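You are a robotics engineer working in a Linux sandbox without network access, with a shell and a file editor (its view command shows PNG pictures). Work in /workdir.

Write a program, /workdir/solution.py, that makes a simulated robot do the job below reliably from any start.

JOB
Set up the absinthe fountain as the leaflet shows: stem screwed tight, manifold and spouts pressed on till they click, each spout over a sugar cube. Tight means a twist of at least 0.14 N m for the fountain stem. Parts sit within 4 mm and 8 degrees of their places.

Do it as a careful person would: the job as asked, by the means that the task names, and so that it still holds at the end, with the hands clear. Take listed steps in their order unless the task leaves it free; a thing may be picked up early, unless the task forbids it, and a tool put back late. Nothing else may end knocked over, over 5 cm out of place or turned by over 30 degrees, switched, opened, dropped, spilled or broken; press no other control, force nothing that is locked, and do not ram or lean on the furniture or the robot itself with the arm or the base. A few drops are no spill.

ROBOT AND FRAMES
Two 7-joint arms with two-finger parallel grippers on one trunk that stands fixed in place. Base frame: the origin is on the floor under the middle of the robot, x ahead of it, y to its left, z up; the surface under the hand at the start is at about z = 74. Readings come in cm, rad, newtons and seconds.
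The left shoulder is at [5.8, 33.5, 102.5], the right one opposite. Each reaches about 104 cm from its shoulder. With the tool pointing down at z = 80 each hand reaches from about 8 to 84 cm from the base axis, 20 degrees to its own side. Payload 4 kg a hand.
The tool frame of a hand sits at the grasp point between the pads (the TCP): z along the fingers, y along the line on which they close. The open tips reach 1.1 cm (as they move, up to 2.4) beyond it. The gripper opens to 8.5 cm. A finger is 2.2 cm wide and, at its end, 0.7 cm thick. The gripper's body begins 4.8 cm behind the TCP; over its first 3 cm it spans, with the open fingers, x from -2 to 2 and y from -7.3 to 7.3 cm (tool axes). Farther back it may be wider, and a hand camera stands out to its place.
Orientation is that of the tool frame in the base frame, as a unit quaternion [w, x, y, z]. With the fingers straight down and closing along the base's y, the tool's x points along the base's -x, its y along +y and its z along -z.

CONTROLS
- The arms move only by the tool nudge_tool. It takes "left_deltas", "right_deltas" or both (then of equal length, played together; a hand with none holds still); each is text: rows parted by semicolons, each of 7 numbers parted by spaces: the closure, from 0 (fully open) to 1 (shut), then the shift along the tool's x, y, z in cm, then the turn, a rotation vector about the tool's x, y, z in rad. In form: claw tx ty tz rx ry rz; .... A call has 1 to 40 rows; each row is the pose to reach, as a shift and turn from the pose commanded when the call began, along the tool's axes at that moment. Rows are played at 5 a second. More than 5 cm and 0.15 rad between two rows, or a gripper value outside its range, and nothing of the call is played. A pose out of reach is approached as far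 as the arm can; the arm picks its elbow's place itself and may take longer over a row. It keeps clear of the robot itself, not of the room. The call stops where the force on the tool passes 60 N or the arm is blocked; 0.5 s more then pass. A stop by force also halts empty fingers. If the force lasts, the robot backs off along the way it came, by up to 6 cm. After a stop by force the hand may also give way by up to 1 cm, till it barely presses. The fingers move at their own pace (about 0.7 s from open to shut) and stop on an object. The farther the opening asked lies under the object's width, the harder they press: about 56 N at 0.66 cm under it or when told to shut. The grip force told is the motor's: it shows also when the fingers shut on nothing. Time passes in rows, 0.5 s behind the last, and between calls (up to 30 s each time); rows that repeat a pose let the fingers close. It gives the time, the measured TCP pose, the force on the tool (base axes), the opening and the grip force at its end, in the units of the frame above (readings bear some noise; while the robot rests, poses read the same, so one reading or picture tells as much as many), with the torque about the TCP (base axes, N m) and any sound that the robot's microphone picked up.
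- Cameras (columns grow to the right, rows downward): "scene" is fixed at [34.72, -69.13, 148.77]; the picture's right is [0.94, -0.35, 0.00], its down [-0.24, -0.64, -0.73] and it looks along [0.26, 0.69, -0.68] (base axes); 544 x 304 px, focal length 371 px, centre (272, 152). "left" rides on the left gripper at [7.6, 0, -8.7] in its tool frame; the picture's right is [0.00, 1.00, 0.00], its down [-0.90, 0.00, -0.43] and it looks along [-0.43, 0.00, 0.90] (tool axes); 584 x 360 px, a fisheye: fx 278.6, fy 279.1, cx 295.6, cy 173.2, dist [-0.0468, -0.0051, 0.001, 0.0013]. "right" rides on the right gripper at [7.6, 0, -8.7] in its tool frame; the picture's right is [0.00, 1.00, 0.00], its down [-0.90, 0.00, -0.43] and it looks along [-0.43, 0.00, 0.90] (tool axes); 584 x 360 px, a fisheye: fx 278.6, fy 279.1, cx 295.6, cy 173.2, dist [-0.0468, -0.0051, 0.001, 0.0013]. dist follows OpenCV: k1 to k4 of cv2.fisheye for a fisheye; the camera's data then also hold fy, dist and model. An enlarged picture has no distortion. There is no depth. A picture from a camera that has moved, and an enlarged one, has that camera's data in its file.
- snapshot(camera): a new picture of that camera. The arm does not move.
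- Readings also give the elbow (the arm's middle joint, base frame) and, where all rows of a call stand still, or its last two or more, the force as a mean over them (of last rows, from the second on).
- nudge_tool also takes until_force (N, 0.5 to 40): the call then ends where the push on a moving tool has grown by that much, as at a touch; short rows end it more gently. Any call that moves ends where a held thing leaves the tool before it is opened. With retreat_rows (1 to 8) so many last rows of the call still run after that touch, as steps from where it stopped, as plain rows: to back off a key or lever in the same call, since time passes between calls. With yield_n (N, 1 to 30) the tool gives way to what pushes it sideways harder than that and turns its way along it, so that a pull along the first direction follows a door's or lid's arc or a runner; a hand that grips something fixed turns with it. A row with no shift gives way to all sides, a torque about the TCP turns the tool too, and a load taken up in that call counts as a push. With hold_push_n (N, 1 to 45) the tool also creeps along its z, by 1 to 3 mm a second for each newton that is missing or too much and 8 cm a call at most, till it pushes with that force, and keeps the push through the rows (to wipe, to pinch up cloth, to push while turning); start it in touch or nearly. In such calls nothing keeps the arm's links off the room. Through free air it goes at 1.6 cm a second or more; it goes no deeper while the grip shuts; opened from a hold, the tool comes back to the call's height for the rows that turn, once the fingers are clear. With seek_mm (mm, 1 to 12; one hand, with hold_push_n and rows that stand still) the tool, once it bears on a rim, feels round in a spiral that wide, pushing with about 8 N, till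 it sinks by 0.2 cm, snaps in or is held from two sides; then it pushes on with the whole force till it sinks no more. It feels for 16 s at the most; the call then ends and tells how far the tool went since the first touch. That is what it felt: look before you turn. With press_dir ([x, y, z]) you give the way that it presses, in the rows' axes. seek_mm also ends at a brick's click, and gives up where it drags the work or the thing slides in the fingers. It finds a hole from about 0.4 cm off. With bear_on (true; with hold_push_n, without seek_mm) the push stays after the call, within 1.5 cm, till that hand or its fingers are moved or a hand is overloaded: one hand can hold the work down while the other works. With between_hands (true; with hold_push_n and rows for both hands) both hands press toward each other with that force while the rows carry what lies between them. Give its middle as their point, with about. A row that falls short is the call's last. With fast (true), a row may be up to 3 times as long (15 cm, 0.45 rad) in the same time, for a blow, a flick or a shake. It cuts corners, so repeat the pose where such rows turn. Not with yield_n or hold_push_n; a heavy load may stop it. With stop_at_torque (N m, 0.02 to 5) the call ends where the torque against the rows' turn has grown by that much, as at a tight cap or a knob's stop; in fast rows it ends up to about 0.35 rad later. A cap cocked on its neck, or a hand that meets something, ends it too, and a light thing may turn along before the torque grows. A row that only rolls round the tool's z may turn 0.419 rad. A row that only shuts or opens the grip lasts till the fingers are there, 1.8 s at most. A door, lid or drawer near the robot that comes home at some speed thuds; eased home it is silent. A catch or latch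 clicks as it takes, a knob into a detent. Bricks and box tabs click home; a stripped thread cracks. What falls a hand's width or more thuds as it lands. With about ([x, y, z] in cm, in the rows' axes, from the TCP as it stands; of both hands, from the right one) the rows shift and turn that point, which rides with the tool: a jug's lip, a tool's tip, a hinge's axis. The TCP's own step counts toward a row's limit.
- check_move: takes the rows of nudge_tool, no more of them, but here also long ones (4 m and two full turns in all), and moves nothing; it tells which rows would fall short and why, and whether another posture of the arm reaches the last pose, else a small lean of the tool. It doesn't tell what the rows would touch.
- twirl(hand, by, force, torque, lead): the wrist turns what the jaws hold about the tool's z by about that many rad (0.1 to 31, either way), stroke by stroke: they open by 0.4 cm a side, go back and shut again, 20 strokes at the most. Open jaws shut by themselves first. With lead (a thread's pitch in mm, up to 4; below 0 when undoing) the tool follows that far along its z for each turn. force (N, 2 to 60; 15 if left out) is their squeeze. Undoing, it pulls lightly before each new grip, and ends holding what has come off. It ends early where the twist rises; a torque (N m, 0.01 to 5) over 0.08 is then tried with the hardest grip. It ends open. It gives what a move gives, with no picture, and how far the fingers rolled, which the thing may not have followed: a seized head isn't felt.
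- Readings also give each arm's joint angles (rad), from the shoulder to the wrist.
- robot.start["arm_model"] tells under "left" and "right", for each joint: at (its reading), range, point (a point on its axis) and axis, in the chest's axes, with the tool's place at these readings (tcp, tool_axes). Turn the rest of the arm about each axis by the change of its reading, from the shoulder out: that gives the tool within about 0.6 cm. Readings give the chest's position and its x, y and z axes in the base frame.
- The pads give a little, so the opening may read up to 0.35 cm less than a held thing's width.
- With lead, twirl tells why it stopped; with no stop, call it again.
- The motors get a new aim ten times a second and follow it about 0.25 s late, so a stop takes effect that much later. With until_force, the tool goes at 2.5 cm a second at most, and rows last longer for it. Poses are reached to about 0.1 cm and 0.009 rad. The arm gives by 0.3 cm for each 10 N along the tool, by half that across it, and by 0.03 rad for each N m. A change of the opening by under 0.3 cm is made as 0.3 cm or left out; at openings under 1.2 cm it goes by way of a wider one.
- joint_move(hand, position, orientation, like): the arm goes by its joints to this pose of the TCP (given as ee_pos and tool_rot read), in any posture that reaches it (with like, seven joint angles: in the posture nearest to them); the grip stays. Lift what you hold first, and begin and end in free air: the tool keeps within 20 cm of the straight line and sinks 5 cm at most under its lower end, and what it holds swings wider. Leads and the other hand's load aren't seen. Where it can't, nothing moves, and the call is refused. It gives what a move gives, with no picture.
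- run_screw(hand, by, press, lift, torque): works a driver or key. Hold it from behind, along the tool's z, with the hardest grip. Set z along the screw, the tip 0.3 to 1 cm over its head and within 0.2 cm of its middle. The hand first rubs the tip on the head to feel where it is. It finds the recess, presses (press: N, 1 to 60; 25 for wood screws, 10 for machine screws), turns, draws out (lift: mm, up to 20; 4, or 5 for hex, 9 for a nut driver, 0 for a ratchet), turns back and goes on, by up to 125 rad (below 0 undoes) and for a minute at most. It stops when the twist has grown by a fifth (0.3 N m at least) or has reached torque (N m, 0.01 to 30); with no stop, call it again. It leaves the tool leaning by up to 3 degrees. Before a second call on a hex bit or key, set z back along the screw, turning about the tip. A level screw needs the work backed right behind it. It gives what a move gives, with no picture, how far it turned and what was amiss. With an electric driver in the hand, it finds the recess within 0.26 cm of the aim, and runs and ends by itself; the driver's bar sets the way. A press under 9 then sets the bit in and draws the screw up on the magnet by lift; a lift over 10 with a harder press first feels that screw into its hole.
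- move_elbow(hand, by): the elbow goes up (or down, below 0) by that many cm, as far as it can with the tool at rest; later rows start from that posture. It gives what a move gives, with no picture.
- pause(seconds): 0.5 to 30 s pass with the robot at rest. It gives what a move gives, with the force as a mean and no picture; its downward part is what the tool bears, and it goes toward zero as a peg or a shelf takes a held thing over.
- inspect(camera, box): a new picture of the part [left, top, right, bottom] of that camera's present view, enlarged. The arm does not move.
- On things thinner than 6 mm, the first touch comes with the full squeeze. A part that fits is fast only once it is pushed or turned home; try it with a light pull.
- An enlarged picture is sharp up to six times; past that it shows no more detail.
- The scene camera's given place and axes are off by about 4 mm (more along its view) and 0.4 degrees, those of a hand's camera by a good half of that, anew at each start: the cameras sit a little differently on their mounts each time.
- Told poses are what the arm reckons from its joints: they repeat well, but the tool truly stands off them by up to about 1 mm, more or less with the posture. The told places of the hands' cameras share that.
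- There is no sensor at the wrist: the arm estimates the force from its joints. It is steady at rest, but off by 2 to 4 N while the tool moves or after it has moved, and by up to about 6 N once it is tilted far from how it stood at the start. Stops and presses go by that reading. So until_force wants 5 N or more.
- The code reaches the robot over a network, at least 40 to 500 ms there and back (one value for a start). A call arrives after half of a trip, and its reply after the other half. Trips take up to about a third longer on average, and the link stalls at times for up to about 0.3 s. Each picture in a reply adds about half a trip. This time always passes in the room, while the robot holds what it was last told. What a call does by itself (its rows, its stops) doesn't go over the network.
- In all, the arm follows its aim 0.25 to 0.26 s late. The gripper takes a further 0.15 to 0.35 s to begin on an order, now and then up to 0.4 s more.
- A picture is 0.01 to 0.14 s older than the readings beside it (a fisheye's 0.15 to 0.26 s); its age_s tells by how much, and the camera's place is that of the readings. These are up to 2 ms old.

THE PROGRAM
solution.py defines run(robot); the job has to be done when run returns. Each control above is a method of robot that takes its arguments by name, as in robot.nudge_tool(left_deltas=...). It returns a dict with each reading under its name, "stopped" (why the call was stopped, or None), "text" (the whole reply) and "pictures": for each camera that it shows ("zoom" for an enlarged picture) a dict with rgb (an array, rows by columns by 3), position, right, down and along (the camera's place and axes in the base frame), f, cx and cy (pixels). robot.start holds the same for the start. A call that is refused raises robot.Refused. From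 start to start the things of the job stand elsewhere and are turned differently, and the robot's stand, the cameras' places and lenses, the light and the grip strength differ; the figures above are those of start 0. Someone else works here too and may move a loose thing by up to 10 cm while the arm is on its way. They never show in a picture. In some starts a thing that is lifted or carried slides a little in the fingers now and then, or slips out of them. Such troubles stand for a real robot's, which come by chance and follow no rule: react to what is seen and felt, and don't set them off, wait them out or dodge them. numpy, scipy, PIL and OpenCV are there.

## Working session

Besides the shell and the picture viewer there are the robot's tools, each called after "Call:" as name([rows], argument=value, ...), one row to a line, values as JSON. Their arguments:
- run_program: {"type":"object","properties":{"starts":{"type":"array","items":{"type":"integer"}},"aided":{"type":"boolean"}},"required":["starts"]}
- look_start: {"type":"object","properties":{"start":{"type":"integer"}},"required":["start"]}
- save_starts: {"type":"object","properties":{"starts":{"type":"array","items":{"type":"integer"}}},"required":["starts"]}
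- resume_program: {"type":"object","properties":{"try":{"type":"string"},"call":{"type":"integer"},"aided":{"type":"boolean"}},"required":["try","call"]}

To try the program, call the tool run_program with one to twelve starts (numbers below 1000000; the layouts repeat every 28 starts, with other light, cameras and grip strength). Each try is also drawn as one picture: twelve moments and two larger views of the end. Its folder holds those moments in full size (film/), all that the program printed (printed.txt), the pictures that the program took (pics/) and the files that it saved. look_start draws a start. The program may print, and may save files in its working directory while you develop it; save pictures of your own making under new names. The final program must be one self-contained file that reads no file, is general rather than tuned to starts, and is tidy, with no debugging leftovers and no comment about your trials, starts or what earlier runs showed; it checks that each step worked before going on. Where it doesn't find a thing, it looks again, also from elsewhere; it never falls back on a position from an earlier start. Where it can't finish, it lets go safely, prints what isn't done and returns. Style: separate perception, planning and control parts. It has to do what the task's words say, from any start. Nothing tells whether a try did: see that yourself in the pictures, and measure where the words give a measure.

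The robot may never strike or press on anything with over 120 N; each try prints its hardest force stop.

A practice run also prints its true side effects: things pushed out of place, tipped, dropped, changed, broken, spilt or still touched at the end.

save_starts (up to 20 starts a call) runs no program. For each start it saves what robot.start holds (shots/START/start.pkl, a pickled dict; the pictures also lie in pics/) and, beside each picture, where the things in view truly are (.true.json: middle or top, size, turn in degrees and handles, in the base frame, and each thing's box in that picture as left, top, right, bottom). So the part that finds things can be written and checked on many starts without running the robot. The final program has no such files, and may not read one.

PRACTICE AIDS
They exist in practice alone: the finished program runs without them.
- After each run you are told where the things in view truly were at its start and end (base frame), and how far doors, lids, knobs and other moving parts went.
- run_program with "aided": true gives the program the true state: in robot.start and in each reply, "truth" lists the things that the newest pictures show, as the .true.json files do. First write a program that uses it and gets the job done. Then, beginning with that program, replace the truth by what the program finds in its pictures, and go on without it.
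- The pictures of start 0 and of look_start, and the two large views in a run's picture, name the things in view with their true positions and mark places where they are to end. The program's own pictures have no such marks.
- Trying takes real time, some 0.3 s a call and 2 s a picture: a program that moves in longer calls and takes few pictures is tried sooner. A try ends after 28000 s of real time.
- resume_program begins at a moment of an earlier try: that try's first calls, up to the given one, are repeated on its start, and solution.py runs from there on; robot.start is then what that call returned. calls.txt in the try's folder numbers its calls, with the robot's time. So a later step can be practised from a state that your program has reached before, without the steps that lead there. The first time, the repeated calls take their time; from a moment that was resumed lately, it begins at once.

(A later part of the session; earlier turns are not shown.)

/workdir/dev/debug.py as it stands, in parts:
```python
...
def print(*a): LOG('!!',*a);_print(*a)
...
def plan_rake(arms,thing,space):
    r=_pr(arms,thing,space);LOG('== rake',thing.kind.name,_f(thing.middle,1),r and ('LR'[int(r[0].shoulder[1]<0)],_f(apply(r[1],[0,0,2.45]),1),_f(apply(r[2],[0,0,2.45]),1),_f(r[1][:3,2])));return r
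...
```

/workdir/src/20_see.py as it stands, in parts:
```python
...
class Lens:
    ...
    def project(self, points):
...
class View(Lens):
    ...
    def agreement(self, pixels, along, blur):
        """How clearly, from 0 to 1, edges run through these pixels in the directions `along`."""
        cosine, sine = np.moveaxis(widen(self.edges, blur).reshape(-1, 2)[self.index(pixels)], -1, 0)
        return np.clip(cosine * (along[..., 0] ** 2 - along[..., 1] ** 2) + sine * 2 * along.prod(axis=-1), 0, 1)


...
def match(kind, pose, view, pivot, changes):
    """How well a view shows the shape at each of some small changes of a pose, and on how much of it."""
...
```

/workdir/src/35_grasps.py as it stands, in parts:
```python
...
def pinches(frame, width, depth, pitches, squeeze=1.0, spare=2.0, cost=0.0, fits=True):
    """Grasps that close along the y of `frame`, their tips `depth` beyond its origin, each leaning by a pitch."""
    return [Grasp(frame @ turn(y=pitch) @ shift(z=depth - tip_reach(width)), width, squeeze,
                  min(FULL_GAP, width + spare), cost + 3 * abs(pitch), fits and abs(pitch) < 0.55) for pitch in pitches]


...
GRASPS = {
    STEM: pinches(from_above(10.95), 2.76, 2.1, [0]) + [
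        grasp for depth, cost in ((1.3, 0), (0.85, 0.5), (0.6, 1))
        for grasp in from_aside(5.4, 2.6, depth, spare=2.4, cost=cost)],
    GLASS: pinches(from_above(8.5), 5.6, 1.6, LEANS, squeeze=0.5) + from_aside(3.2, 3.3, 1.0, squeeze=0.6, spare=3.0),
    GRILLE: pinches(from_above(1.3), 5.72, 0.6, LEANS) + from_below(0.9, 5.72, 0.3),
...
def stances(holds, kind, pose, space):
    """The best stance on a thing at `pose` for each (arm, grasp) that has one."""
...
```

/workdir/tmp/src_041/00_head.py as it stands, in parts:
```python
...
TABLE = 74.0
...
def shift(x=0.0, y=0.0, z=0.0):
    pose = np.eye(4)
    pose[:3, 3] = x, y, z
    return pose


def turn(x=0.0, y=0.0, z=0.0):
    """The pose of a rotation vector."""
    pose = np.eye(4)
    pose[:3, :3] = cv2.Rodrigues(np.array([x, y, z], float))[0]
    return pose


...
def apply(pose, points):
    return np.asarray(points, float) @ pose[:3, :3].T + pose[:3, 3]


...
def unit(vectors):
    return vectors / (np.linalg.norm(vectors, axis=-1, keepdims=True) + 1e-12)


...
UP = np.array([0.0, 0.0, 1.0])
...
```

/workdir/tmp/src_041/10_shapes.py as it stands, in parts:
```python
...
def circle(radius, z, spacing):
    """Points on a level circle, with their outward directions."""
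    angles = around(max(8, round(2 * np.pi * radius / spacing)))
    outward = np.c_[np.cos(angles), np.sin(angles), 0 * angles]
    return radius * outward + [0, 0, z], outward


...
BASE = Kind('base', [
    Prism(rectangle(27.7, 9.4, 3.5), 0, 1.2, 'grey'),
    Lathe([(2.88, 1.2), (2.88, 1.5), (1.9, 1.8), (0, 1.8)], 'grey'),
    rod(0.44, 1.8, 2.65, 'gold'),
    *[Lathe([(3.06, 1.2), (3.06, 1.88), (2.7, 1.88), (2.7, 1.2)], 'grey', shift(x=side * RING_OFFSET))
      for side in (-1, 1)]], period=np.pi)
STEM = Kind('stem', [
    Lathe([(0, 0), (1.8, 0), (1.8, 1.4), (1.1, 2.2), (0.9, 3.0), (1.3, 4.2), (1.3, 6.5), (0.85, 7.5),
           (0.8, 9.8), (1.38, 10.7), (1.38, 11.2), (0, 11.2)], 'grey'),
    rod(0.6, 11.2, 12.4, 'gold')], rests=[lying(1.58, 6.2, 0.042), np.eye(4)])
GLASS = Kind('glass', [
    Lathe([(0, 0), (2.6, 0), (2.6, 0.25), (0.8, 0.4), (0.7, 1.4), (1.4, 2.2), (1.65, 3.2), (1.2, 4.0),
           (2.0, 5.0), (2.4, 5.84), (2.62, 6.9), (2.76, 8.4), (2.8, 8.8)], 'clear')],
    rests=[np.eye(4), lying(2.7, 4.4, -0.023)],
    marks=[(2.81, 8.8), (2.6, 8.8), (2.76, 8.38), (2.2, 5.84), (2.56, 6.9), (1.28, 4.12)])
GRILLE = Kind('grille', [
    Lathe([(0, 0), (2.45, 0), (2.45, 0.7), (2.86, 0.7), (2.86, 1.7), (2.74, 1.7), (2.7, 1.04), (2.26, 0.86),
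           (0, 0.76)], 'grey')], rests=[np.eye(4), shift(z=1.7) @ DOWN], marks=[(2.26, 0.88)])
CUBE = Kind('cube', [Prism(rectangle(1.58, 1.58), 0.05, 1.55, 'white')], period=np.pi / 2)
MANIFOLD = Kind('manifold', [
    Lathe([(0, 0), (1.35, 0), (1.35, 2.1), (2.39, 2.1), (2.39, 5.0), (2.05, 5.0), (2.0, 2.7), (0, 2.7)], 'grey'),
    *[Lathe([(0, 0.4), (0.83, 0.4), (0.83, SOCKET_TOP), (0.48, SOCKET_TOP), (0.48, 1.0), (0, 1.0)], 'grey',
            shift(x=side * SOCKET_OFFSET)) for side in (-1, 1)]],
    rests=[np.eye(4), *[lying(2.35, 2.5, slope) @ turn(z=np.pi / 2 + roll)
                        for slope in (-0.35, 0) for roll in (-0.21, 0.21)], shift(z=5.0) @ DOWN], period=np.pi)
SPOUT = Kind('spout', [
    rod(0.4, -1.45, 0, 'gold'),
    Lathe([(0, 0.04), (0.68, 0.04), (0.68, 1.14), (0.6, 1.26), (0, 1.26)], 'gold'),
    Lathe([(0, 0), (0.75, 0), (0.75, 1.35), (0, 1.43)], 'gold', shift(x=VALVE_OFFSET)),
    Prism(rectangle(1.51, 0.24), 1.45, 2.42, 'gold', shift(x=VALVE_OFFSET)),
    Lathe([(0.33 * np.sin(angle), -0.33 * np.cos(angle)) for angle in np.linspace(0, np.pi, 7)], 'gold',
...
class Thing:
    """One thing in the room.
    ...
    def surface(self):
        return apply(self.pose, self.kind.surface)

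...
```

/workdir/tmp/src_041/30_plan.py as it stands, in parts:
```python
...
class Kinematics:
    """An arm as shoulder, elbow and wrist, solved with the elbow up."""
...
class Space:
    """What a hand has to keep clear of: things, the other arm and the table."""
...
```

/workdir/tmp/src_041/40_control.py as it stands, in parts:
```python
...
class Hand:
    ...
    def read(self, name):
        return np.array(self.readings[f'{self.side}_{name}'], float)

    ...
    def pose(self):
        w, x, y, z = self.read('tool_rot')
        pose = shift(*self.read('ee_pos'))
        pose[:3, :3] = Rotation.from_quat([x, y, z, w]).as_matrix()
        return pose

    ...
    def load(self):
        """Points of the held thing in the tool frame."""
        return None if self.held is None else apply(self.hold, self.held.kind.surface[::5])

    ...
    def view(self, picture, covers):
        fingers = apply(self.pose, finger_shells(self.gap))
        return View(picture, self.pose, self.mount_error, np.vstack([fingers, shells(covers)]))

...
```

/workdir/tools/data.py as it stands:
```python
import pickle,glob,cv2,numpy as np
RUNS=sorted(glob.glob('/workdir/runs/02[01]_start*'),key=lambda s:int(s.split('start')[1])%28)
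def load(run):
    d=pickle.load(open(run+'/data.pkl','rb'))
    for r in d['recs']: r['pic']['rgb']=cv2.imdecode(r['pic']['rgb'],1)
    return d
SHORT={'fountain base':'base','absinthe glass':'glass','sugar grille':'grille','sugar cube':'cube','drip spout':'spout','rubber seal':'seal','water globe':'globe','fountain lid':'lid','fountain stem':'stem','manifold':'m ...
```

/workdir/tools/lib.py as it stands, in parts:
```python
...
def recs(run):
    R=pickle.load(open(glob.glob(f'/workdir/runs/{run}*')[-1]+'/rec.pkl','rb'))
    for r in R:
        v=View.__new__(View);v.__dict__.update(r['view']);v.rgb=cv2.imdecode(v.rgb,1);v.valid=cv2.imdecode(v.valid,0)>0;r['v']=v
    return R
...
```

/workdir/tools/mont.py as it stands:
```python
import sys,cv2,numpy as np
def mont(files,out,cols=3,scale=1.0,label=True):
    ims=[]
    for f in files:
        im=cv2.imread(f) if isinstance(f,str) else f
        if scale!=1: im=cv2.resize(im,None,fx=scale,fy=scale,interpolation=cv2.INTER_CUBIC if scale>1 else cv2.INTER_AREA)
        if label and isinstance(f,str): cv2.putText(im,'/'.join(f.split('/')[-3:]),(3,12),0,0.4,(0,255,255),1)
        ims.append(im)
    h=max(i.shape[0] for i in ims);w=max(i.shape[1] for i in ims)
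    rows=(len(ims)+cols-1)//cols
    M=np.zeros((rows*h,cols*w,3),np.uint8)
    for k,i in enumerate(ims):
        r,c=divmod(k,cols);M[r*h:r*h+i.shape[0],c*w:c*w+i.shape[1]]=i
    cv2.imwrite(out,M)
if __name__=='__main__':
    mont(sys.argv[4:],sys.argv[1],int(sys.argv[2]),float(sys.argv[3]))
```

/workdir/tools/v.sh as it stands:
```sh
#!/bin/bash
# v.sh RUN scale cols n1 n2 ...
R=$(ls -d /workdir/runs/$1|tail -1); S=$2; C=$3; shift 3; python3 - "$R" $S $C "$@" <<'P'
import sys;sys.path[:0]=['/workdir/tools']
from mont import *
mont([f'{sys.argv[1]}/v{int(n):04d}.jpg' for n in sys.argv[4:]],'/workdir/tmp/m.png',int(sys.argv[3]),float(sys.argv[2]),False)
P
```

```bash
cd /workdir; grep -E "^#(21[5-9]|22[0-9]|230) " runs/042_start93/log.txt | cut -c1-230; grep -E "^== plan cube" runs/042_start93/log.txt | head -2; tools/v.sh 042_start93 0.7 4 216 223 228 230
```

```text
#215 650.3 r nudge until_force=9 p=73.80 -14.27 78.78 F=-0.5 -0.1 0.4 g=2.6/0.1 
#216    pick/sight_between_fingers cube s=0.75 (was 0.58) moved -0.00 -0.02 0.00 0.1deg c=73.79 -14.30 76.80 tilt=0.0 yaw=-178.0 | TRUE d=-0.01 -0.10 0.00 tilt=0 yaw=-88.0 z=[76.0, 77.6]
#217 652.6 r nudge  p=73.78 -14.26 78.85 F=-0.5 -0.1 0.5 g=1.61/18.1 
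#218 654.5 r nudge  p=73.76 -14.26 84.87 F=0.2 -0.7 0.8 g=1.61/18.0 
#219 656.4 r joint  p=65.65 -7.97 93.57 F=-0.9 -0.5 -1.0 g=1.61/18.3 
#220 658.6 r joint  p=55.04 -4.71 92.88 F=0.4 0.8 -0.3 g=1.61/17.9 
#221    sight_support/sight grille s=0.80 (was 0.54) moved -0.02 -0.16 0.00 0.0deg c=60.98 -4.35 84.15 tilt=0.0 yaw=95.4 | TRUE d=-0.02 -0.15 0.05 tilt=0 yaw=-113.0 z=[83.3, 85.0]
#222 661.0 r nudge  p=60.96 -4.44 92.90 F=-0.6 -1.2 -1.2 g=1.61/18.2 
#223    insert/sight_held cube s=0.43 (was 0.35) moved -0.05 -0.00 0.00 0.0deg c=60.92 -4.46 90.85 tilt=0.4 yaw=-174.9 | TRUE d=-0.08 -0.06 -0.05 tilt=0 yaw=-85.0 z=[90.1, 91.7]
#224 664.6 r nudge until_force=9 p=61.01 -4.35 88.34 F=-0.7 1.7 0.7 g=1.61/18.2 
#225 667.9 r nudge until_force=6 p=61.03 -4.30 86.89 F=0.2 -0.1 3.2 g=1.61/17.9 
#226 669.4 r nudge  p=61.02 -4.34 86.68 F=0.0 0.4 0.3 g=2.55/0.1 
#227 671.3 r nudge  p=61.04 -4.34 94.67 F=0.3 0.9 -0.9 g=2.55/0.1 
#228    genexpr/sight_fitted grille s=0.42 (was 0.40) moved 0.01 0.14 0.00 0.0deg c=60.99 -4.21 84.15 tilt=0.0 yaw=95.4 | TRUE d=-0.01 0.19 -7.95 tilt=0 yaw=-112.0 z=[91.3, 93.0]
#228    genexpr/sight_fitted cube s=0.14 (was 0.08) moved 0.33 -0.12 0.00 3.8deg c=61.31 -4.47 84.85 tilt=0.0 yaw=99.1 | TRUE d=0.21 0.03 -7.95 tilt=0 yaw=-84.0 z=[92.0, 93.6]
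#229 674.6 r joint  p=59.36 -5.17 93.86 F=-0.7 -0.7 0.0 g=2.55/0.1 
#230    genexpr/sight_fitted grille s=0.48 (was 0.43) moved -0.22 0.03 0.00 0.0deg c=60.76 -4.33 84.15 tilt=0.0 yaw=95.4 | TRUE d=0.96 0.67 -7.15 tilt=11 yaw=-87.0 z=[89.7, 92.9]
#230    genexpr/sight_fitted cube s=0.20 (was 0.03) moved 0.81 0.56 0.00 0.7deg c=61.57 -3.77 84.85 tilt=0.0 yaw=96.0 | TRUE d=1.87 1.33 -7.15 tilt=11 yaw=-59.0 z=[91.1, 93.0]
== plan cube 74.2 -10.1 76.8 R2.8 w1.6 tilt 15 > R3.1 w1.6 tilt 15 final 59.0 15.2 84.0
== plan cube 73.8 -13.9 76.8 R3.2 w1.6 tilt 0 > R2.3 w1.6 tilt 0 final 61.0 -4.2 84.0
```

View /workdir/tmp/m.png

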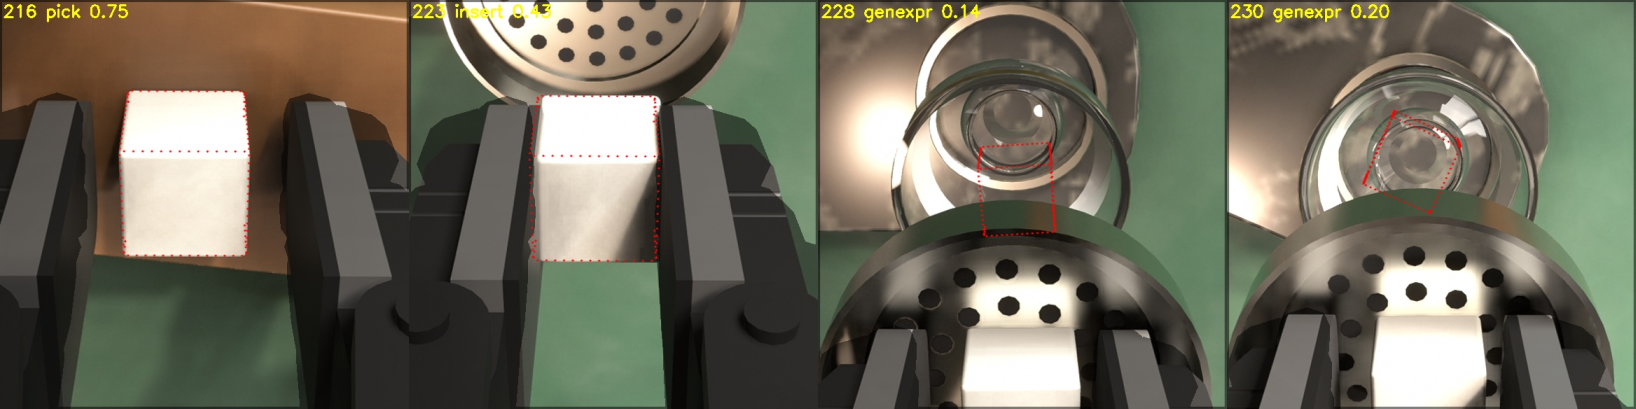

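```bash
cd /workdir; awk '/DROPPED/{f=1} f' runs/042_start94/log.txt | grep -E "^==|^!!|UNTIL|stopped|heard|sight_loose" | sed -E 's/ +/ /g; s/stopped in row [0-9]+ \(\w+ hand\): //' | cut -c1-210 | head -50; python3 - <<'E'
import re
for l in open('/workdir/runs/042_start94/log.txt'):
    m=re.match(r'#(\d+) .*F=(\S+) (\S+) (\S+) g',l)
    if m and int(m[1])>320 and max(abs(float(x)) for x in m.groups()[1:])>4: print(l[:110].rstrip())
E
```

```text
== DROPPED spout -5.31 3.97 4.43
== found 1 of 1 [('spout', '58.0 20.7 76.0', 90)]
== AT -3.98 3.40 1.95
#355 sight_loose/genexpr spout s=0.61 (was 0.29 0.51/0.61/0.61) moved -0.30 -0.16 -0.03 12.2deg c=57.73 20.62 75.94 tilt=88.5 yaw=68.1 | TRUE d=-0.17 -0.08 0.14 tilt=90 yaw=68.0 z=[74.4, 77.3]
!! . the spout lies otherwise than it seemed
== AT -3.71 3.61 1.92
#360 sight_loose/genexpr spout s=0.60 (was 0.50 0.60/0.62/0.63) moved -0.04 0.02 0.00 0.1deg c=57.70 20.65 75.94 tilt=88.5 yaw=68.0 | TRUE d=-0.20 -0.05 0.14 tilt=90 yaw=68.0 z=[74.4, 77.3]
!! spout RECOVERED ['-4.0 3.4 2.0', '-3.7 3.6 1.9']
#381 sight_loose/sight seal s=0.91 (was 0.32) moved -0.00 0.38 0.00 0.0deg c=59.14 -34.11 75.50 tilt=0.0 yaw=120.0 | TRUE d=0.04 -0.01 0.00 tilt=0 yaw=-149.0 z=[74.0, 77.0]
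!! . the left fingers did not close on the seal
== found 1 of 1 [('seal', '64.1 -33.7 75.5', 0)]
#402 sight_loose/genexpr seal s=0.93 (was 0.43 0.93/0.93/0.93) moved -0.12 -0.06 0.00 0.0deg c=64.01 -33.80 75.50 tilt=0.0 yaw=180.0 | TRUE d=-0.19 0.00 0.00 tilt=0 yaw=-149.0 z=[74.0, 77.0]
#402 sight_loose/genexpr seal s=0.47 (was 0.40 0.47/0.51/0.53) moved -0.03 0.32 0.00 0.0deg c=64.10 -33.42 75.50 tilt=180.0 yaw=180.0 | TRUE d=-0.10 0.38 0.00 tilt=0 yaw=-149.0 z=[74.0, 77.0]
== DROPPED seal 5.39 3.43 4.29
== found 1 of 1 [('seal', '49.2 22.0 76.7', 0)]
== AT 4.96 3.37 2.70
#429 sight_loose/genexpr seal s=0.83 (was 0.32 0.83/0.84/0.84) moved -0.34 -0.10 0.00 0.0deg c=48.83 21.90 76.70 tilt=0.0 yaw=0.0 | TRUE d=-0.17 -0.10 0.00 tilt=0 yaw=-112.0 z=[75.2, 78.2]
#429 sight_loose/genexpr seal s=0.57 (was 0.36 0.46/0.50/0.57) moved -0.28 -0.28 -0.91 16.6deg c=48.89 21.71 75.78 tilt=163.6 yaw=3.1 | TRUE d=-0.11 -0.29 -0.92 tilt=0 yaw=-112.0 z=[75.2, 78.2]
#432 sight_loose/genexpr seal s=0.89 (was 0.82 0.89/0.90/0.90) moved -0.02 -0.00 0.00 0.0deg c=48.81 21.89 76.70 tilt=0.0 yaw=-135.0 | TRUE d=-0.19 -0.11 0.00 tilt=0 yaw=-112.0 z=[75.2, 78.2]
#432 sight_loose/genexpr seal s=0.46 (was 0.42 0.46/0.43/0.53) moved -0.21 0.33 0.00 0.0deg c=48.62 22.22 76.70 tilt=180.0 yaw=-135.0 | TRUE d=-0.38 0.22 0.00 tilt=0 yaw=-112.0 z=[75.2, 78.2]
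#442 1171.2 r nudge until_force=6 p=48.30 -9.81 78.58 F=-0.5 -0.7 2.7 g=1.23/28.2 UNTIL
!! seal RECOVERED ['5.0 3.4 2.7']
#449 sight_loose/sight lid s=0.83 (was 0.33) moved -0.29 0.45 0.00 0.0deg c=57.59 -16.46 76.05 tilt=0.0 yaw=-165.0 | TRUE d=-0.11 -0.06 0.05 tilt=0 yaw=-120.0 z=[74.0, 78.1]
== DROPPED lid -4.32 3.22 4.80
== found 1 of 1 [('lid', '58.5 20.7 77.2', 0)]
== AT -4.44 3.33 3.23
#475 sight_loose/genexpr lid s=0.83 (was 0.38 0.83/0.85/0.85) moved -0.34 -0.09 0.00 0.0deg c=58.14 20.60 77.25 tilt=0.0 yaw=-120.0 | TRUE d=-0.16 0.00 0.05 tilt=0 yaw=113.0 z=[75.2, 79.3]
!! lid RECOVERED ['-4.4 3.3 3.2']
#495 sight_loose/genexpr spout s=0.65 (was 0.43 0.65/0.66/0.66) moved 0.17 -0.02 0.00 1.4deg c=40.17 -0.02 74.75 tilt=90.0 yaw=-1.4 | TRUE d=0.07 -0.02 0.05 tilt=90 yaw=0.0 z=[73.9, 75.5]
#505 1354.5 l nudge p=61.98 28.23 79.89 F=0.2 1.9 -0.4 g=8.52/0.1 heard: thud
== DROPPED spout -6.74 -4.00 5.07
== found 1 of 1 [('spout', '61.4 29.4 74.8', 90)]
== AT -6.03 -5.66 0.75
#520 sight_loose/genexpr spout s=0.66 (was 0.39 0.51/0.66/0.66) moved -0.25 -0.09 0.43 16.9deg c=61.16 29.36 75.15 tilt=84.8 yaw=38.4 | TRUE d=0.06 -0.04 -0.15 tilt=84 yaw=40.0 z=[73.5, 77.1]
== rake spout 61.1 29.3 75.2 ('L', '62.7 26.5 75.9', '58.2 34.3 75.9', '0.28 -0.46 -0.85')
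!! . the spout had to be pushed to where a hand gets at it
== found 1 of 1 [('spout', '60.0 31.4 74.8', 90)]
== AT -4.39 -7.44 0.75
#541 sight_loose/genexpr spout s=0.65 (was 0.52 0.65/0.66/0.69) moved -0.05 0.01 0.00 0.1deg c=60.01 31.44 74.75 tilt=90.0 yaw=25.6 | TRUE d=0.11 0.04 0.05 tilt=90 yaw=26.0 z=[73.9, 75.5]
#547 1497.0 l nudge p=59.70 31.97 79.13 F=1.1 2.5 -0.2 g=6.57/1.1 the held thing left the tool; the commanded pose is now the measured one
!! . the spout slipped out of the left hand
== found 1 of 1 [('spout', '59.5 31.7 74.8', 90)]
== AT -3.89 -7.73 0.75
#565 sight_loose/genexpr spout s=0.66 (was 0.49 0.66/0.66/0.68) moved -0.11 -0.03 0.00 0.8deg c=59.50 31.77 74.75 tilt=90.0 yaw=27.2 | TRUE d=0.10 0.07 0.05 tilt=90 yaw=28.0 z=[73.9, 75.5]
!! spout RECOVERED ['-6.0 -5.7 0.8', '-4.4 -7.4 0.8', '-3.9 -7.7 0.8']
#583 sight_loose/genexpr seal s=0.91 (was 0.68 0.91/0.92/0.93) moved 0.03 -0.04 0.00 0.0deg c=48.03 -8.04 75.50 tilt=0.0 yaw=135.0 | TRUE d=0.03 -0.04 0.00 tilt=0 yaw=-122.0 z=[74.0, 77.0]
#583 sight_loose/genexpr seal s=0.50 (was 0.46 0.42/0.50/0.57) moved -0.05 -0.26 -0.47 9.9deg c=47.95 -8.26 75.03 tilt=170.1 yaw=135.1 | TRUE d=-0.05 -0.26 -0.47 tilt=0 yaw=-122.0 z=[74.0, 77.0]
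== DROPPED seal -4.35 2.64 5.29
== found 1 of 1 [('seal', '60.5 21.7 76.7', 0)]
== AT -6.25 2.06 2.70
#371 974.0 r nudge until_force=6 p=39.40 -0.71 76.95 F=-1.3 -1.2 6.2 g=2.48/39.3
#485 1294.9 r nudge until_force=6 p=51.41 3.25 78.54 F=-0.3 -1.4 5.7 g=1.79/40.0
#545 1494.8 l nudge  p=59.67 32.05 76.27 F=-0.4 2.7 5.3 g=7.4/45.6
#624 1697.6 r nudge until_force=6 p=48.36 -9.78 78.53 F=0.5 0.4 5.4 g=1.2/29.8
```

```bash
cd /workdir; for r in 89 95 96; do echo == $r; awk '/DROPPED/{f=1} f' runs/042_start$r/log.txt | grep -E "^==|^!!|UNTIL|stopped|heard|sight_loose" | sed -E 's/ +/ /g; s/stopped in row [0-9]+ \(\w+ hand\): //' | cut -c1-200 | grep -v "found 0" | tail -n +$([ $r = 89 ] && echo 22 || echo 1) | head -$([ $r = 89 ] && echo 32 || echo 12); done
```

```text
== 89
#500 sight_loose/genexpr spout s=0.66 (was 0.49 0.66/0.66/0.67) moved 0.06 -0.05 0.00 0.8deg c=40.52 10.92 74.75 tilt=90.0 yaw=-37.6 | TRUE d=0.02 -0.08 0.05 tilt=90 yaw=-38.0 z=[73.9, 75.5]
!! . the left fingers did not close on the spout
== found 1 of 1 [('spout', '35.4 8.4 74.8', 90)]
#520 sight_loose/genexpr spout s=0.60 (was 0.30 0.60/0.61/0.61) moved -0.05 0.27 0.00 1.1deg c=35.48 8.63 74.75 tilt=90.0 yaw=-38.8 | TRUE d=0.08 0.13 0.05 tilt=90 yaw=-39.0 z=[73.9, 75.5]
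== DROPPED spout -5.48 3.49 4.91
== found 1 of 1 [('spout', '66.5 9.8 76.0', 90)]
== AT -5.66 3.55 1.95
#548 sight_loose/genexpr spout s=0.64 (was 0.43 0.64/0.68/0.69) moved -0.09 0.07 0.00 0.8deg c=66.32 9.78 75.95 tilt=90.0 yaw=-151.2 | TRUE d=0.02 -0.02 0.05 tilt=90 yaw=-151.0 z=[75.1, 76.7]
== rake spout 66.4 9.8 76.0 None
!! . no hand
== found 1 of 1 [('spout', '66.5 9.7 76.0', 90)]
== AT -5.73 3.58 1.95
#563 sight_loose/genexpr spout s=0.64 (was 0.48 0.64/0.69/0.68) moved -0.04 0.10 0.00 0.9deg c=66.34 9.74 75.95 tilt=90.0 yaw=-151.1 | TRUE d=0.04 -0.06 0.05 tilt=90 yaw=-151.0 z=[75.1, 76.7]
== rake spout 66.4 9.8 76.0 None
!! . no hand
== found 1 of 1 [('spout', '67.1 -13.3 74.8', 90)]
== AT -28.44 -0.10 0.75
#578 sight_loose/genexpr spout s=0.13 (was 0.07 0.13/0.17/0.17) moved 0.36 -0.61 0.00 0.1deg c=67.40 -13.80 74.75 tilt=90.0 yaw=104.8 | TRUE d=1.10 -23.60 -1.15 tilt=90 yaw=-151.0 z=[75.1, 76.7]
!! . the spout is not where it was
== found 4 of 4 [('seal', '52.0 -0.3 75.5', 0), ('spout', '68.1 10.2 76.0', 90), ('globe', '75.1 -32.1 79.4', 0), ('lid', '40.2 -12.1 75.7', 128)]
== AT -5.07 1.98 1.95
#615 sight_loose/genexpr spout s=0.31 (was 0.15 0.19/0.17/0.31) moved -0.01 0.07 -0.28 43.0deg c=68.19 10.20 75.60 tilt=70.8 yaw=4.3 | TRUE d=1.89 0.40 -0.30 tilt=90 yaw=-151.0 z=[75.1, 76.7]
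== rake spout 68.1 10.2 75.7 ('L', '69.2 8.3 77.1', '61.7 21.3 77.1', '0.51 -0.08 -0.85')
!! . the spout had to be pushed to where a hand gets at it
== found 1 of 1 [('spout', '66.5 9.8 76.0', 90)]
== AT -5.62 3.53 1.95
#635 sight_loose/genexpr spout s=0.64 (was 0.44 0.64/0.68/0.68) moved -0.13 0.01 0.00 1.7deg c=66.31 9.75 75.95 tilt=90.0 yaw=-151.1 | TRUE d=0.01 -0.05 0.05 tilt=90 yaw=-151.0 z=[75.1, 76.7]
== rake spout 66.4 9.8 76.0 None
!! . no hand
== found 1 of 1 [('spout', '64.3 5.4 76.0', 90)]
== AT -10.29 5.09 1.95
#661 sight_loose/genexpr spout s=0.22 (was 0.18 0.22/0.22/0.28) moved 0.12 0.21 0.00 2.6deg c=64.48 5.71 75.95 tilt=90.0 yaw=102.7 | TRUE d=-1.82 -4.09 0.05 tilt=90 yaw=-151.0 z=[75.1, 76.7]
== 95
== DROPPED spout -3.22 2.53 4.26
== found 1 of 1 [('spout', '57.3 2.0 76.0', 90)]
== AT -2.95 2.73 1.95
#407 sight_loose/genexpr spout s=0.63 (was 0.46 0.63/0.67/0.67) moved -0.06 -0.07 0.00 0.6deg c=57.15 1.93 75.95 tilt=90.0 yaw=169.5 | TRUE d=0.05 0.03 0.05 tilt=90 yaw=170.0 z=[75.1, 76.7]
== rake spout 57.3 1.9 76.0 None
!! . no hand
== found 1 of 1 [('spout', '57.2 2.0 76.0', 90)]
== AT -2.91 2.86 1.95
#425 sight_loose/genexpr spout s=0.64 (was 0.38 0.64/0.66/0.66) moved 0.07 -0.13 0.00 0.2deg c=57.15 1.91 75.95 tilt=90.0 yaw=169.8 | TRUE d=0.05 0.01 0.05 tilt=90 yaw=170.0 z=[75.1, 76.7]
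== rake spout 57.3 1.9 76.0 None
!! . no hand
== found 1 of 1 [('spout', '57.0 3.8 76.0', 90)]
== 96
== DROPPED spout -3.54 3.30 5.27
== found 1 of 1 [('spout', '51.6 -0.9 76.0', 90)]
== AT -3.42 3.36 1.95
#584 sight_loose/genexpr spout s=0.65 (was 0.47 0.65/0.67/0.66) moved -0.08 -0.09 0.00 0.8deg c=51.47 -1.01 75.95 tilt=90.0 yaw=175.6 | TRUE d=-0.13 -0.01 0.05 tilt=90 yaw=176.0 z=[75.1, 76.7]
== rake spout 51.6 -1.0 76.0 None
!! . no hand
== found 1 of 1 [('spout', '51.9 -1.0 76.0', 90)]
== AT -3.54 3.12 1.95
#600 sight_loose/genexpr spout s=0.64 (was 0.43 0.64/0.65/0.65) moved -0.32 0.06 0.00 0.5deg c=51.46 -0.98 75.95 tilt=90.0 yaw=175.9 | TRUE d=-0.14 0.02 0.05 tilt=90 yaw=176.0 z=[75.1, 76.7]
== rake spout 51.6 -1.0 76.0 None
!! . no hand
== found 1 of 1 [('spout', '51.6 -0.9 76.0', 90)]
```

```bash
cd /workdir; cat > tmp/pb3.py <<'E'
exec(open('tools/lib.py').read())
st=pickle.load(open('shots/1/start.pkl','rb'))
arms=[Kinematics(st['arm_model'][s],st['chest position']) for s in('left','right')]
rng=np.random.default_rng(int(sys.argv[1]));H=turn(z=np.pi)
steps=[(STEM,shift(z=1.8)),(GLASS,shift(9.7,0,1.2)),(GLASS,shift(-9.7,0,1.2)),(GRILLE,shift(9.7,0,9.3)),(GRILLE,shift(-9.7,0,9.3)),(CUBE,shift(9.7,0,10.05)),(CUBE,shift(-9.7,0,10.05)),(MANIFOLD,shift(z=12.85)),(SPOUT,shift(3.4,0,15.5))]
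def flank(x,z,w,pitches,d0=0.6,spare=2.0):
    return [g for yaw in(0,np.pi) for side in(1,-1) for p in pitches for g in pinches(shift(x,0,z)@turn(x=side*np.pi/2)@turn(z=yaw),w,(d0-1.1*np.sin(p))/np.cos(p),[p],fits=False,spare=spare)]
sets={'now':GRASPS[SPOUT],'v.7':flank(3.62,1.18,2.53,[.7]),'v.87':flank(3.62,1.18,2.53,[.87]),'vnarrow':flank(3.62,1.18,2.53,[0,.26,.52,.7,.87],.45,1.2),'head':flank(0,-.1,2.71,[0,.35,.7],.45,1.2),'noz':flank(6.1,-.06,2.08,[0,.35,.7],.45,1.2)}
k=SPOUT;N=0;R=[]
while N<30:
    B=shift(rng.uniform(46,70),rng.uniform(2,22),TABLE)@turn(z=rng.uniform(0,6.3))
    things=[Thing(BASE,B)]+[Thing(a,B@g) for a,g in steps];sp=Space(things);rest=k.rests[rng.integers(2)]
    P=B@shift(rng.uniform(-13,13),rng.uniform(-4.5,4.5),1.2)@turn(z=rng.uniform(0,6.3))@rest
    th=Thing(k,P);S=th.surface()
    if sp.tree.query(S[S[:,2]>75.55])[0].min()<0.3: continue
    N+=1;r=[int(bool(stances(itertools.product(arms,g),k,P,sp))) for g in sets.values()]
    R.append(r+[int(any(r) or plan_rake(arms,th,sp) is not None)])
R=np.array(R);print(list(sets),R.sum(0),'cum',np.maximum.accumulate(R,axis=1).sum(0))
E
(python3 tmp/pb3.py 1 > tmp/a.txt & python3 tmp/pb3.py 2 > tmp/b.txt; wait); cat tmp/a.txt tmp/b.txt; awk '/DROPPED seal -4.35/{f=1} f' runs/042_start94/log.txt | cut -c1-150 | sed -n 1,30p | grep -v "sight_"
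```

```text
['now', 'v.7', 'v.87', 'vnarrow', 'head', 'noz'] [ 3  7  6 11 11 11 28] cum [ 3  7  8 11 16 20 28]
['now', 'v.7', 'v.87', 'vnarrow', 'head', 'noz'] [ 6 11 10 13 14  8 26] cum [ 6 12 12 14 19 21 26]
== DROPPED seal -4.35 2.64 5.29
#596 1625.4 l nudge  p=57.33 16.32 88.87 F=-0.6 -0.7 0.5 g=8.52/0.1 
#597 1626.5 r nudge  p=33.03 -46.00 105.99 F=1.1 -0.4 2.1 g=8.48/0.1 
#598 1629.9 l joint  p=57.36 16.42 118.95 F=-0.6 -0.1 0.6 g=8.52/0.2 
#599 1634.3 l joint  p=62.57 22.47 103.49 F=-0.3 0.0 1.2 g=8.52/0.0 
#601 1636.9 l joint  p=52.40 31.67 103.47 F=0.9 0.5 1.0 g=8.52/0.1 
#603 1639.3 l joint  p=42.63 22.97 103.48 F=0.6 0.4 0.5 g=8.52/0.0 
#605 1642.1 l joint  p=52.90 13.64 103.50 F=-0.6 -0.1 0.7 g=8.52/0.0 
== found 1 of 1 [('seal', '60.5 21.7 76.7', 0)]
== AT -6.25 2.06 2.70
#607 1657.6 l joint  p=33.04 46.00 105.99 F=0.9 -0.8 0.1 g=8.52/0.0 
#608 1662.2 r joint  p=58.10 -24.08 101.53 F=0.5 0.4 2.7 g=8.48/0.1 
#609 1666.9 r joint  p=56.06 17.31 86.42 F=1.0 -2.9 2.0 g=8.48/0.0 
#611 1672.3 r nudge  p=56.09 17.35 86.36 F=0.7 -2.3 3.7 g=2.27/0.0 
#612 1674.7 r joint  p=56.94 16.37 86.25 F=-0.9 -1.6 1.9 g=2.27/0.1 
#614 1678.7 r nudge  p=58.43 17.60 83.72 F=-0.3 -1.9 2.6 g=2.27/0.1 
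#615 1681.5 r nudge until_force=9 p=60.53 19.40 79.85 F=0.5 -1.3 3.3 g=2.27/0.0 
#617 1683.6 r nudge  p=60.53 19.39 79.88 F=0.1 -0.5 2.0 g=1.2/30.8 
#619 1686.3 r nudge  p=60.54 19.42 85.96 F=1.9 -3.0 3.0 g=1.2/30.3 
#620 1688.5 r joint  p=56.78 4.17 88.96 F=0.5 -0.7 2.8 g=1.2/30.1 
#621 1690.8 r joint  p=48.26 -10.05 84.43 F=1.3 -1.3 0.9 g=1.2/29.9 
#623 1695.4 r nudge until_force=9 p=48.37 -9.75 79.28 F=0.8 0.1 2.6 g=1.2/30.1 
#624 1697.6 r nudge until_force=6 p=48.36 -9.78 78.53 F=0.5 0.4 5.4 g=1.2/29.8 
```

```bash
cd /workdir; cat > tmp/sc.py <<'E'
import re,glob,collections,numpy as np
T=collections.defaultdict(list);F=collections.defaultdict(list)
for f in sorted(glob.glob('/workdir/runs/03[5-9]_*/log.txt')+glob.glob('/workdir/runs/04*/log.txt')):
    if '041_start86' in f: continue
    for l in open(f):
        m=re.match(r'#(\d+)\s+(\S+) (\w+) s=(\S+) .*? tilt=(\S+) yaw=\S+ \| TRUE d=(\S+) (\S+) (\S+) tilt=(\S+)',l)
        if not m: continue
        w=m[2];w='loose' if 'sight_loose' in w else 'held' if 'held' in w else 'fitted' if ('sightings' in w or 'sight_fitted' in w) else 'supp' if 'support' in w else None
        if not w: continue
        d=np.linalg.norm([float(m[k]) for k in(6,7,8)]);dt=abs(float(m[5])-float(m[9]));s=float(m[4])
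        if w=='loose' and float(m[9])>20 and m[3] not in('spout','stem'): w='lying'
        if d<0.5 and dt<12: T[m[3],w].append(s)
        elif d>1.2: F[m[3],w].append(s)
for k in sorted(T): print(k,len(T[k]),sorted(T[k])[:5],'med',np.median(T[k]),'| false',sorted(F[k])[::-1][:4])
E
python3 tmp/sc.py
cat > tmp/holes3.py <<'E'
exec(open('/workdir/tools/lib.py').read())
def count(view, pose):
    rim, outward = circle(0.16, 0.8, 0.05)
    points = apply(pose, np.mgrid[-2.1:2.1:0.04, -2.1:2.1:0.04, 0:1].T[0, :, :, None] + rim)
    along = unit(view.project(points + 0.01 * np.cross(UP, outward) @ pose[:3, :3].T) - view.project(points))
    scores = view.agreement(view.project(points), along, 1.5).mean(axis=2)
    return int(np.sum((scores == ndimage.maximum_filter(scores, 9)) & (scores > 0.6)))
for run in ('042_start93','041_start69','041_start87','041_start88','041_start90','041_start91','040_start64','040_start65','040_start67','040_start68','041_start89'):
    print(run,[(r['n'],count(r['v'],r['P'])) for r in recs(run) if r['kind']=='grille' and ('sightings' in r['who'] or 'sight_fitted' in r['who'])][:12])
E
python3 tmp/holes3.py
```

```text
('base', 'supp') 172 [0.5, 0.55, 0.57, 0.57, 0.58] med 0.74 | false []
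('cube', 'fitted') 140 [0.32, 0.33, 0.4, 0.4, 0.4] med 0.705 | false [0.35, 0.35, 0.3, 0.25]
('cube', 'held') 86 [0.1, 0.12, 0.12, 0.12, 0.12] med 0.28 | false []
('cube', 'loose') 74 [0.61, 0.63, 0.63, 0.64, 0.65] med 0.7 | false [0.52, 0.37, 0.3, 0.27]
('glass', 'fitted') 70 [0.62, 0.64, 0.65, 0.65, 0.65] med 0.7 | false []
('glass', 'held') 83 [0.38, 0.38, 0.42, 0.52, 0.53] med 0.61 | false []
('glass', 'loose') 77 [0.57, 0.58, 0.59, 0.61, 0.61] med 0.67 | false [0.04]
('glass', 'lying') 5 [0.3, 0.3, 0.31, 0.31, 0.35] med 0.31 | false []
('glass', 'supp') 69 [0.61, 0.62, 0.62, 0.62, 0.63] med 0.7 | false []
('globe', 'fitted') 25 [0.57, 0.6, 0.6, 0.62, 0.63] med 0.69 | false []
('globe', 'held') 38 [0.59, 0.59, 0.63, 0.64, 0.64] med 0.71 | false []
('globe', 'loose') 27 [0.62, 0.63, 0.64, 0.64, 0.65] med 0.71 | false []
('globe', 'supp') 25 [0.56, 0.58, 0.58, 0.59, 0.59] med 0.64 | false []
('grille', 'fitted') 209 [0.52, 0.52, 0.53, 0.53, 0.54] med 0.68 | false [0.53, 0.53, 0.52, 0.5]
('grille', 'held') 77 [0.52, 0.56, 0.58, 0.58, 0.64] med 0.7 | false []
('grille', 'loose') 80 [0.58, 0.59, 0.61, 0.62, 0.64] med 0.71 | false [0.39, 0.39, 0.39, 0.36]
('grille', 'lying') 2 [0.69, 0.7] med 0.695 | false []
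('grille', 'supp') 74 [0.64, 0.64, 0.65, 0.65, 0.66] med 0.75 | false []
('lid', 'fitted') 25 [0.75, 0.76, 0.76, 0.78, 0.79] med 0.82 | false []
('lid', 'held') 34 [0.71, 0.72, 0.72, 0.72, 0.74] med 0.78 | false []
('lid', 'loose') 33 [0.64, 0.78, 0.79, 0.8, 0.8] med 0.87 | false []
('lid', 'lying') 2 [0.7, 0.82] med 0.76 | false []
('manifold', 'fitted') 39 [0.65, 0.66, 0.66, 0.67, 0.67] med 0.72 | false []
('manifold', 'held') 55 [0.38, 0.4, 0.59, 0.59, 0.6] med 0.73 | false []
('manifold', 'loose') 45 [0.7, 0.7, 0.7, 0.7, 0.71] med 0.75 | false []
('manifold', 'lying') 2 [0.59, 0.62] med 0.605 | false []
('manifold', 'supp') 87 [0.24, 0.52, 0.56, 0.56, 0.56] med 0.69 | false []
('seal', 'fitted') 27 [0.52, 0.78, 0.79, 0.8, 0.8] med 0.83 | false []
('seal', 'held') 255 [0.43, 0.46, 0.49, 0.51, 0.58] med 0.78 | false []
('seal', 'loose') 51 [0.58, 0.58, 0.66, 0.66, 0.72] med 0.88 | false [0.17, 0.09, 0.06, 0.06]
('seal', 'lying') 8 [0.56, 0.65, 0.7, 0.7, 0.79] med 0.745 | false [0.33, 0.04, 0.02]
('seal', 'supp') 26 [0.0, 0.55, 0.58, 0.68, 0.7] med 0.9 | false []
('spout', 'fitted') 110 [0.51, 0.52, 0.53, 0.54, 0.54] med 0.69 | false []
('spout', 'held') 308 [0.48, 0.56, 0.57, 0.57, 0.57] med 0.69 | false []
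('spout', 'loose') 107 [0.43, 0.58, 0.59, 0.6, 0.6] med 0.65 | false [0.31, 0.27, 0.26, 0.24]
('stem', 'fitted') 35 [0.65, 0.66, 0.67, 0.67, 0.67] med 0.72 | false []
('stem', 'held') 113 [0.26, 0.28, 0.35, 0.36, 0.43] med 0.67 | false []
('stem', 'loose') 37 [0.53, 0.53, 0.53, 0.54, 0.54] med 0.61 | false []
('stem', 'supp') 33 [0.58, 0.67, 0.69, 0.69, 0.69] med 0.73 | false []
042_start93 [(169, 36), (189, 36), (209, 28), (228, 1), (230, 0), (233, 0), (250, 0), (253, 0), (256, 0)]
041_start69 [(166, 36), (184, 36), (202, 25), (222, 25), (451, 18), (454, 23)]
041_start87 [(172, 36), (190, 36), (209, 27), (226, 26), (312, 26), (316, 26), (343, 26), (346, 26), (542, 21), (546, 17)]
041_start88 [(171, 36), (189, 36), (209, 27), (226, 27), (492, 24), (497, 21)]
041_start90 [(163, 36), (182, 36), (201, 27), (218, 27), (469, 23), (473, 23)]
041_start91 [(207, 36), (225, 36), (242, 28), (260, 26), (490, 24), (494, 18)]
040_start64 [(166, 36), (184, 36), (202, 25), (219, 25), (474, 19), (478, 20)]
040_start65 [(168, 36), (207, 36), (227, 27), (245, 25), (542, 24), (545, 23)]
040_start67 [(176, 36), (196, 36), (215, 27), (233, 24), (471, 24), (474, 19)]
040_start68 [(164, 36), (184, 36), (203, 25), (221, 23), (438, 23), (441, 22)]
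041_start89 [(167, 36), (186, 36), (205, 25), (223, 14), (373, 19), (382, 22), (421, 20), (430, 23), (447, 19), (456, 24), (489, 20), (512, 22)]
```

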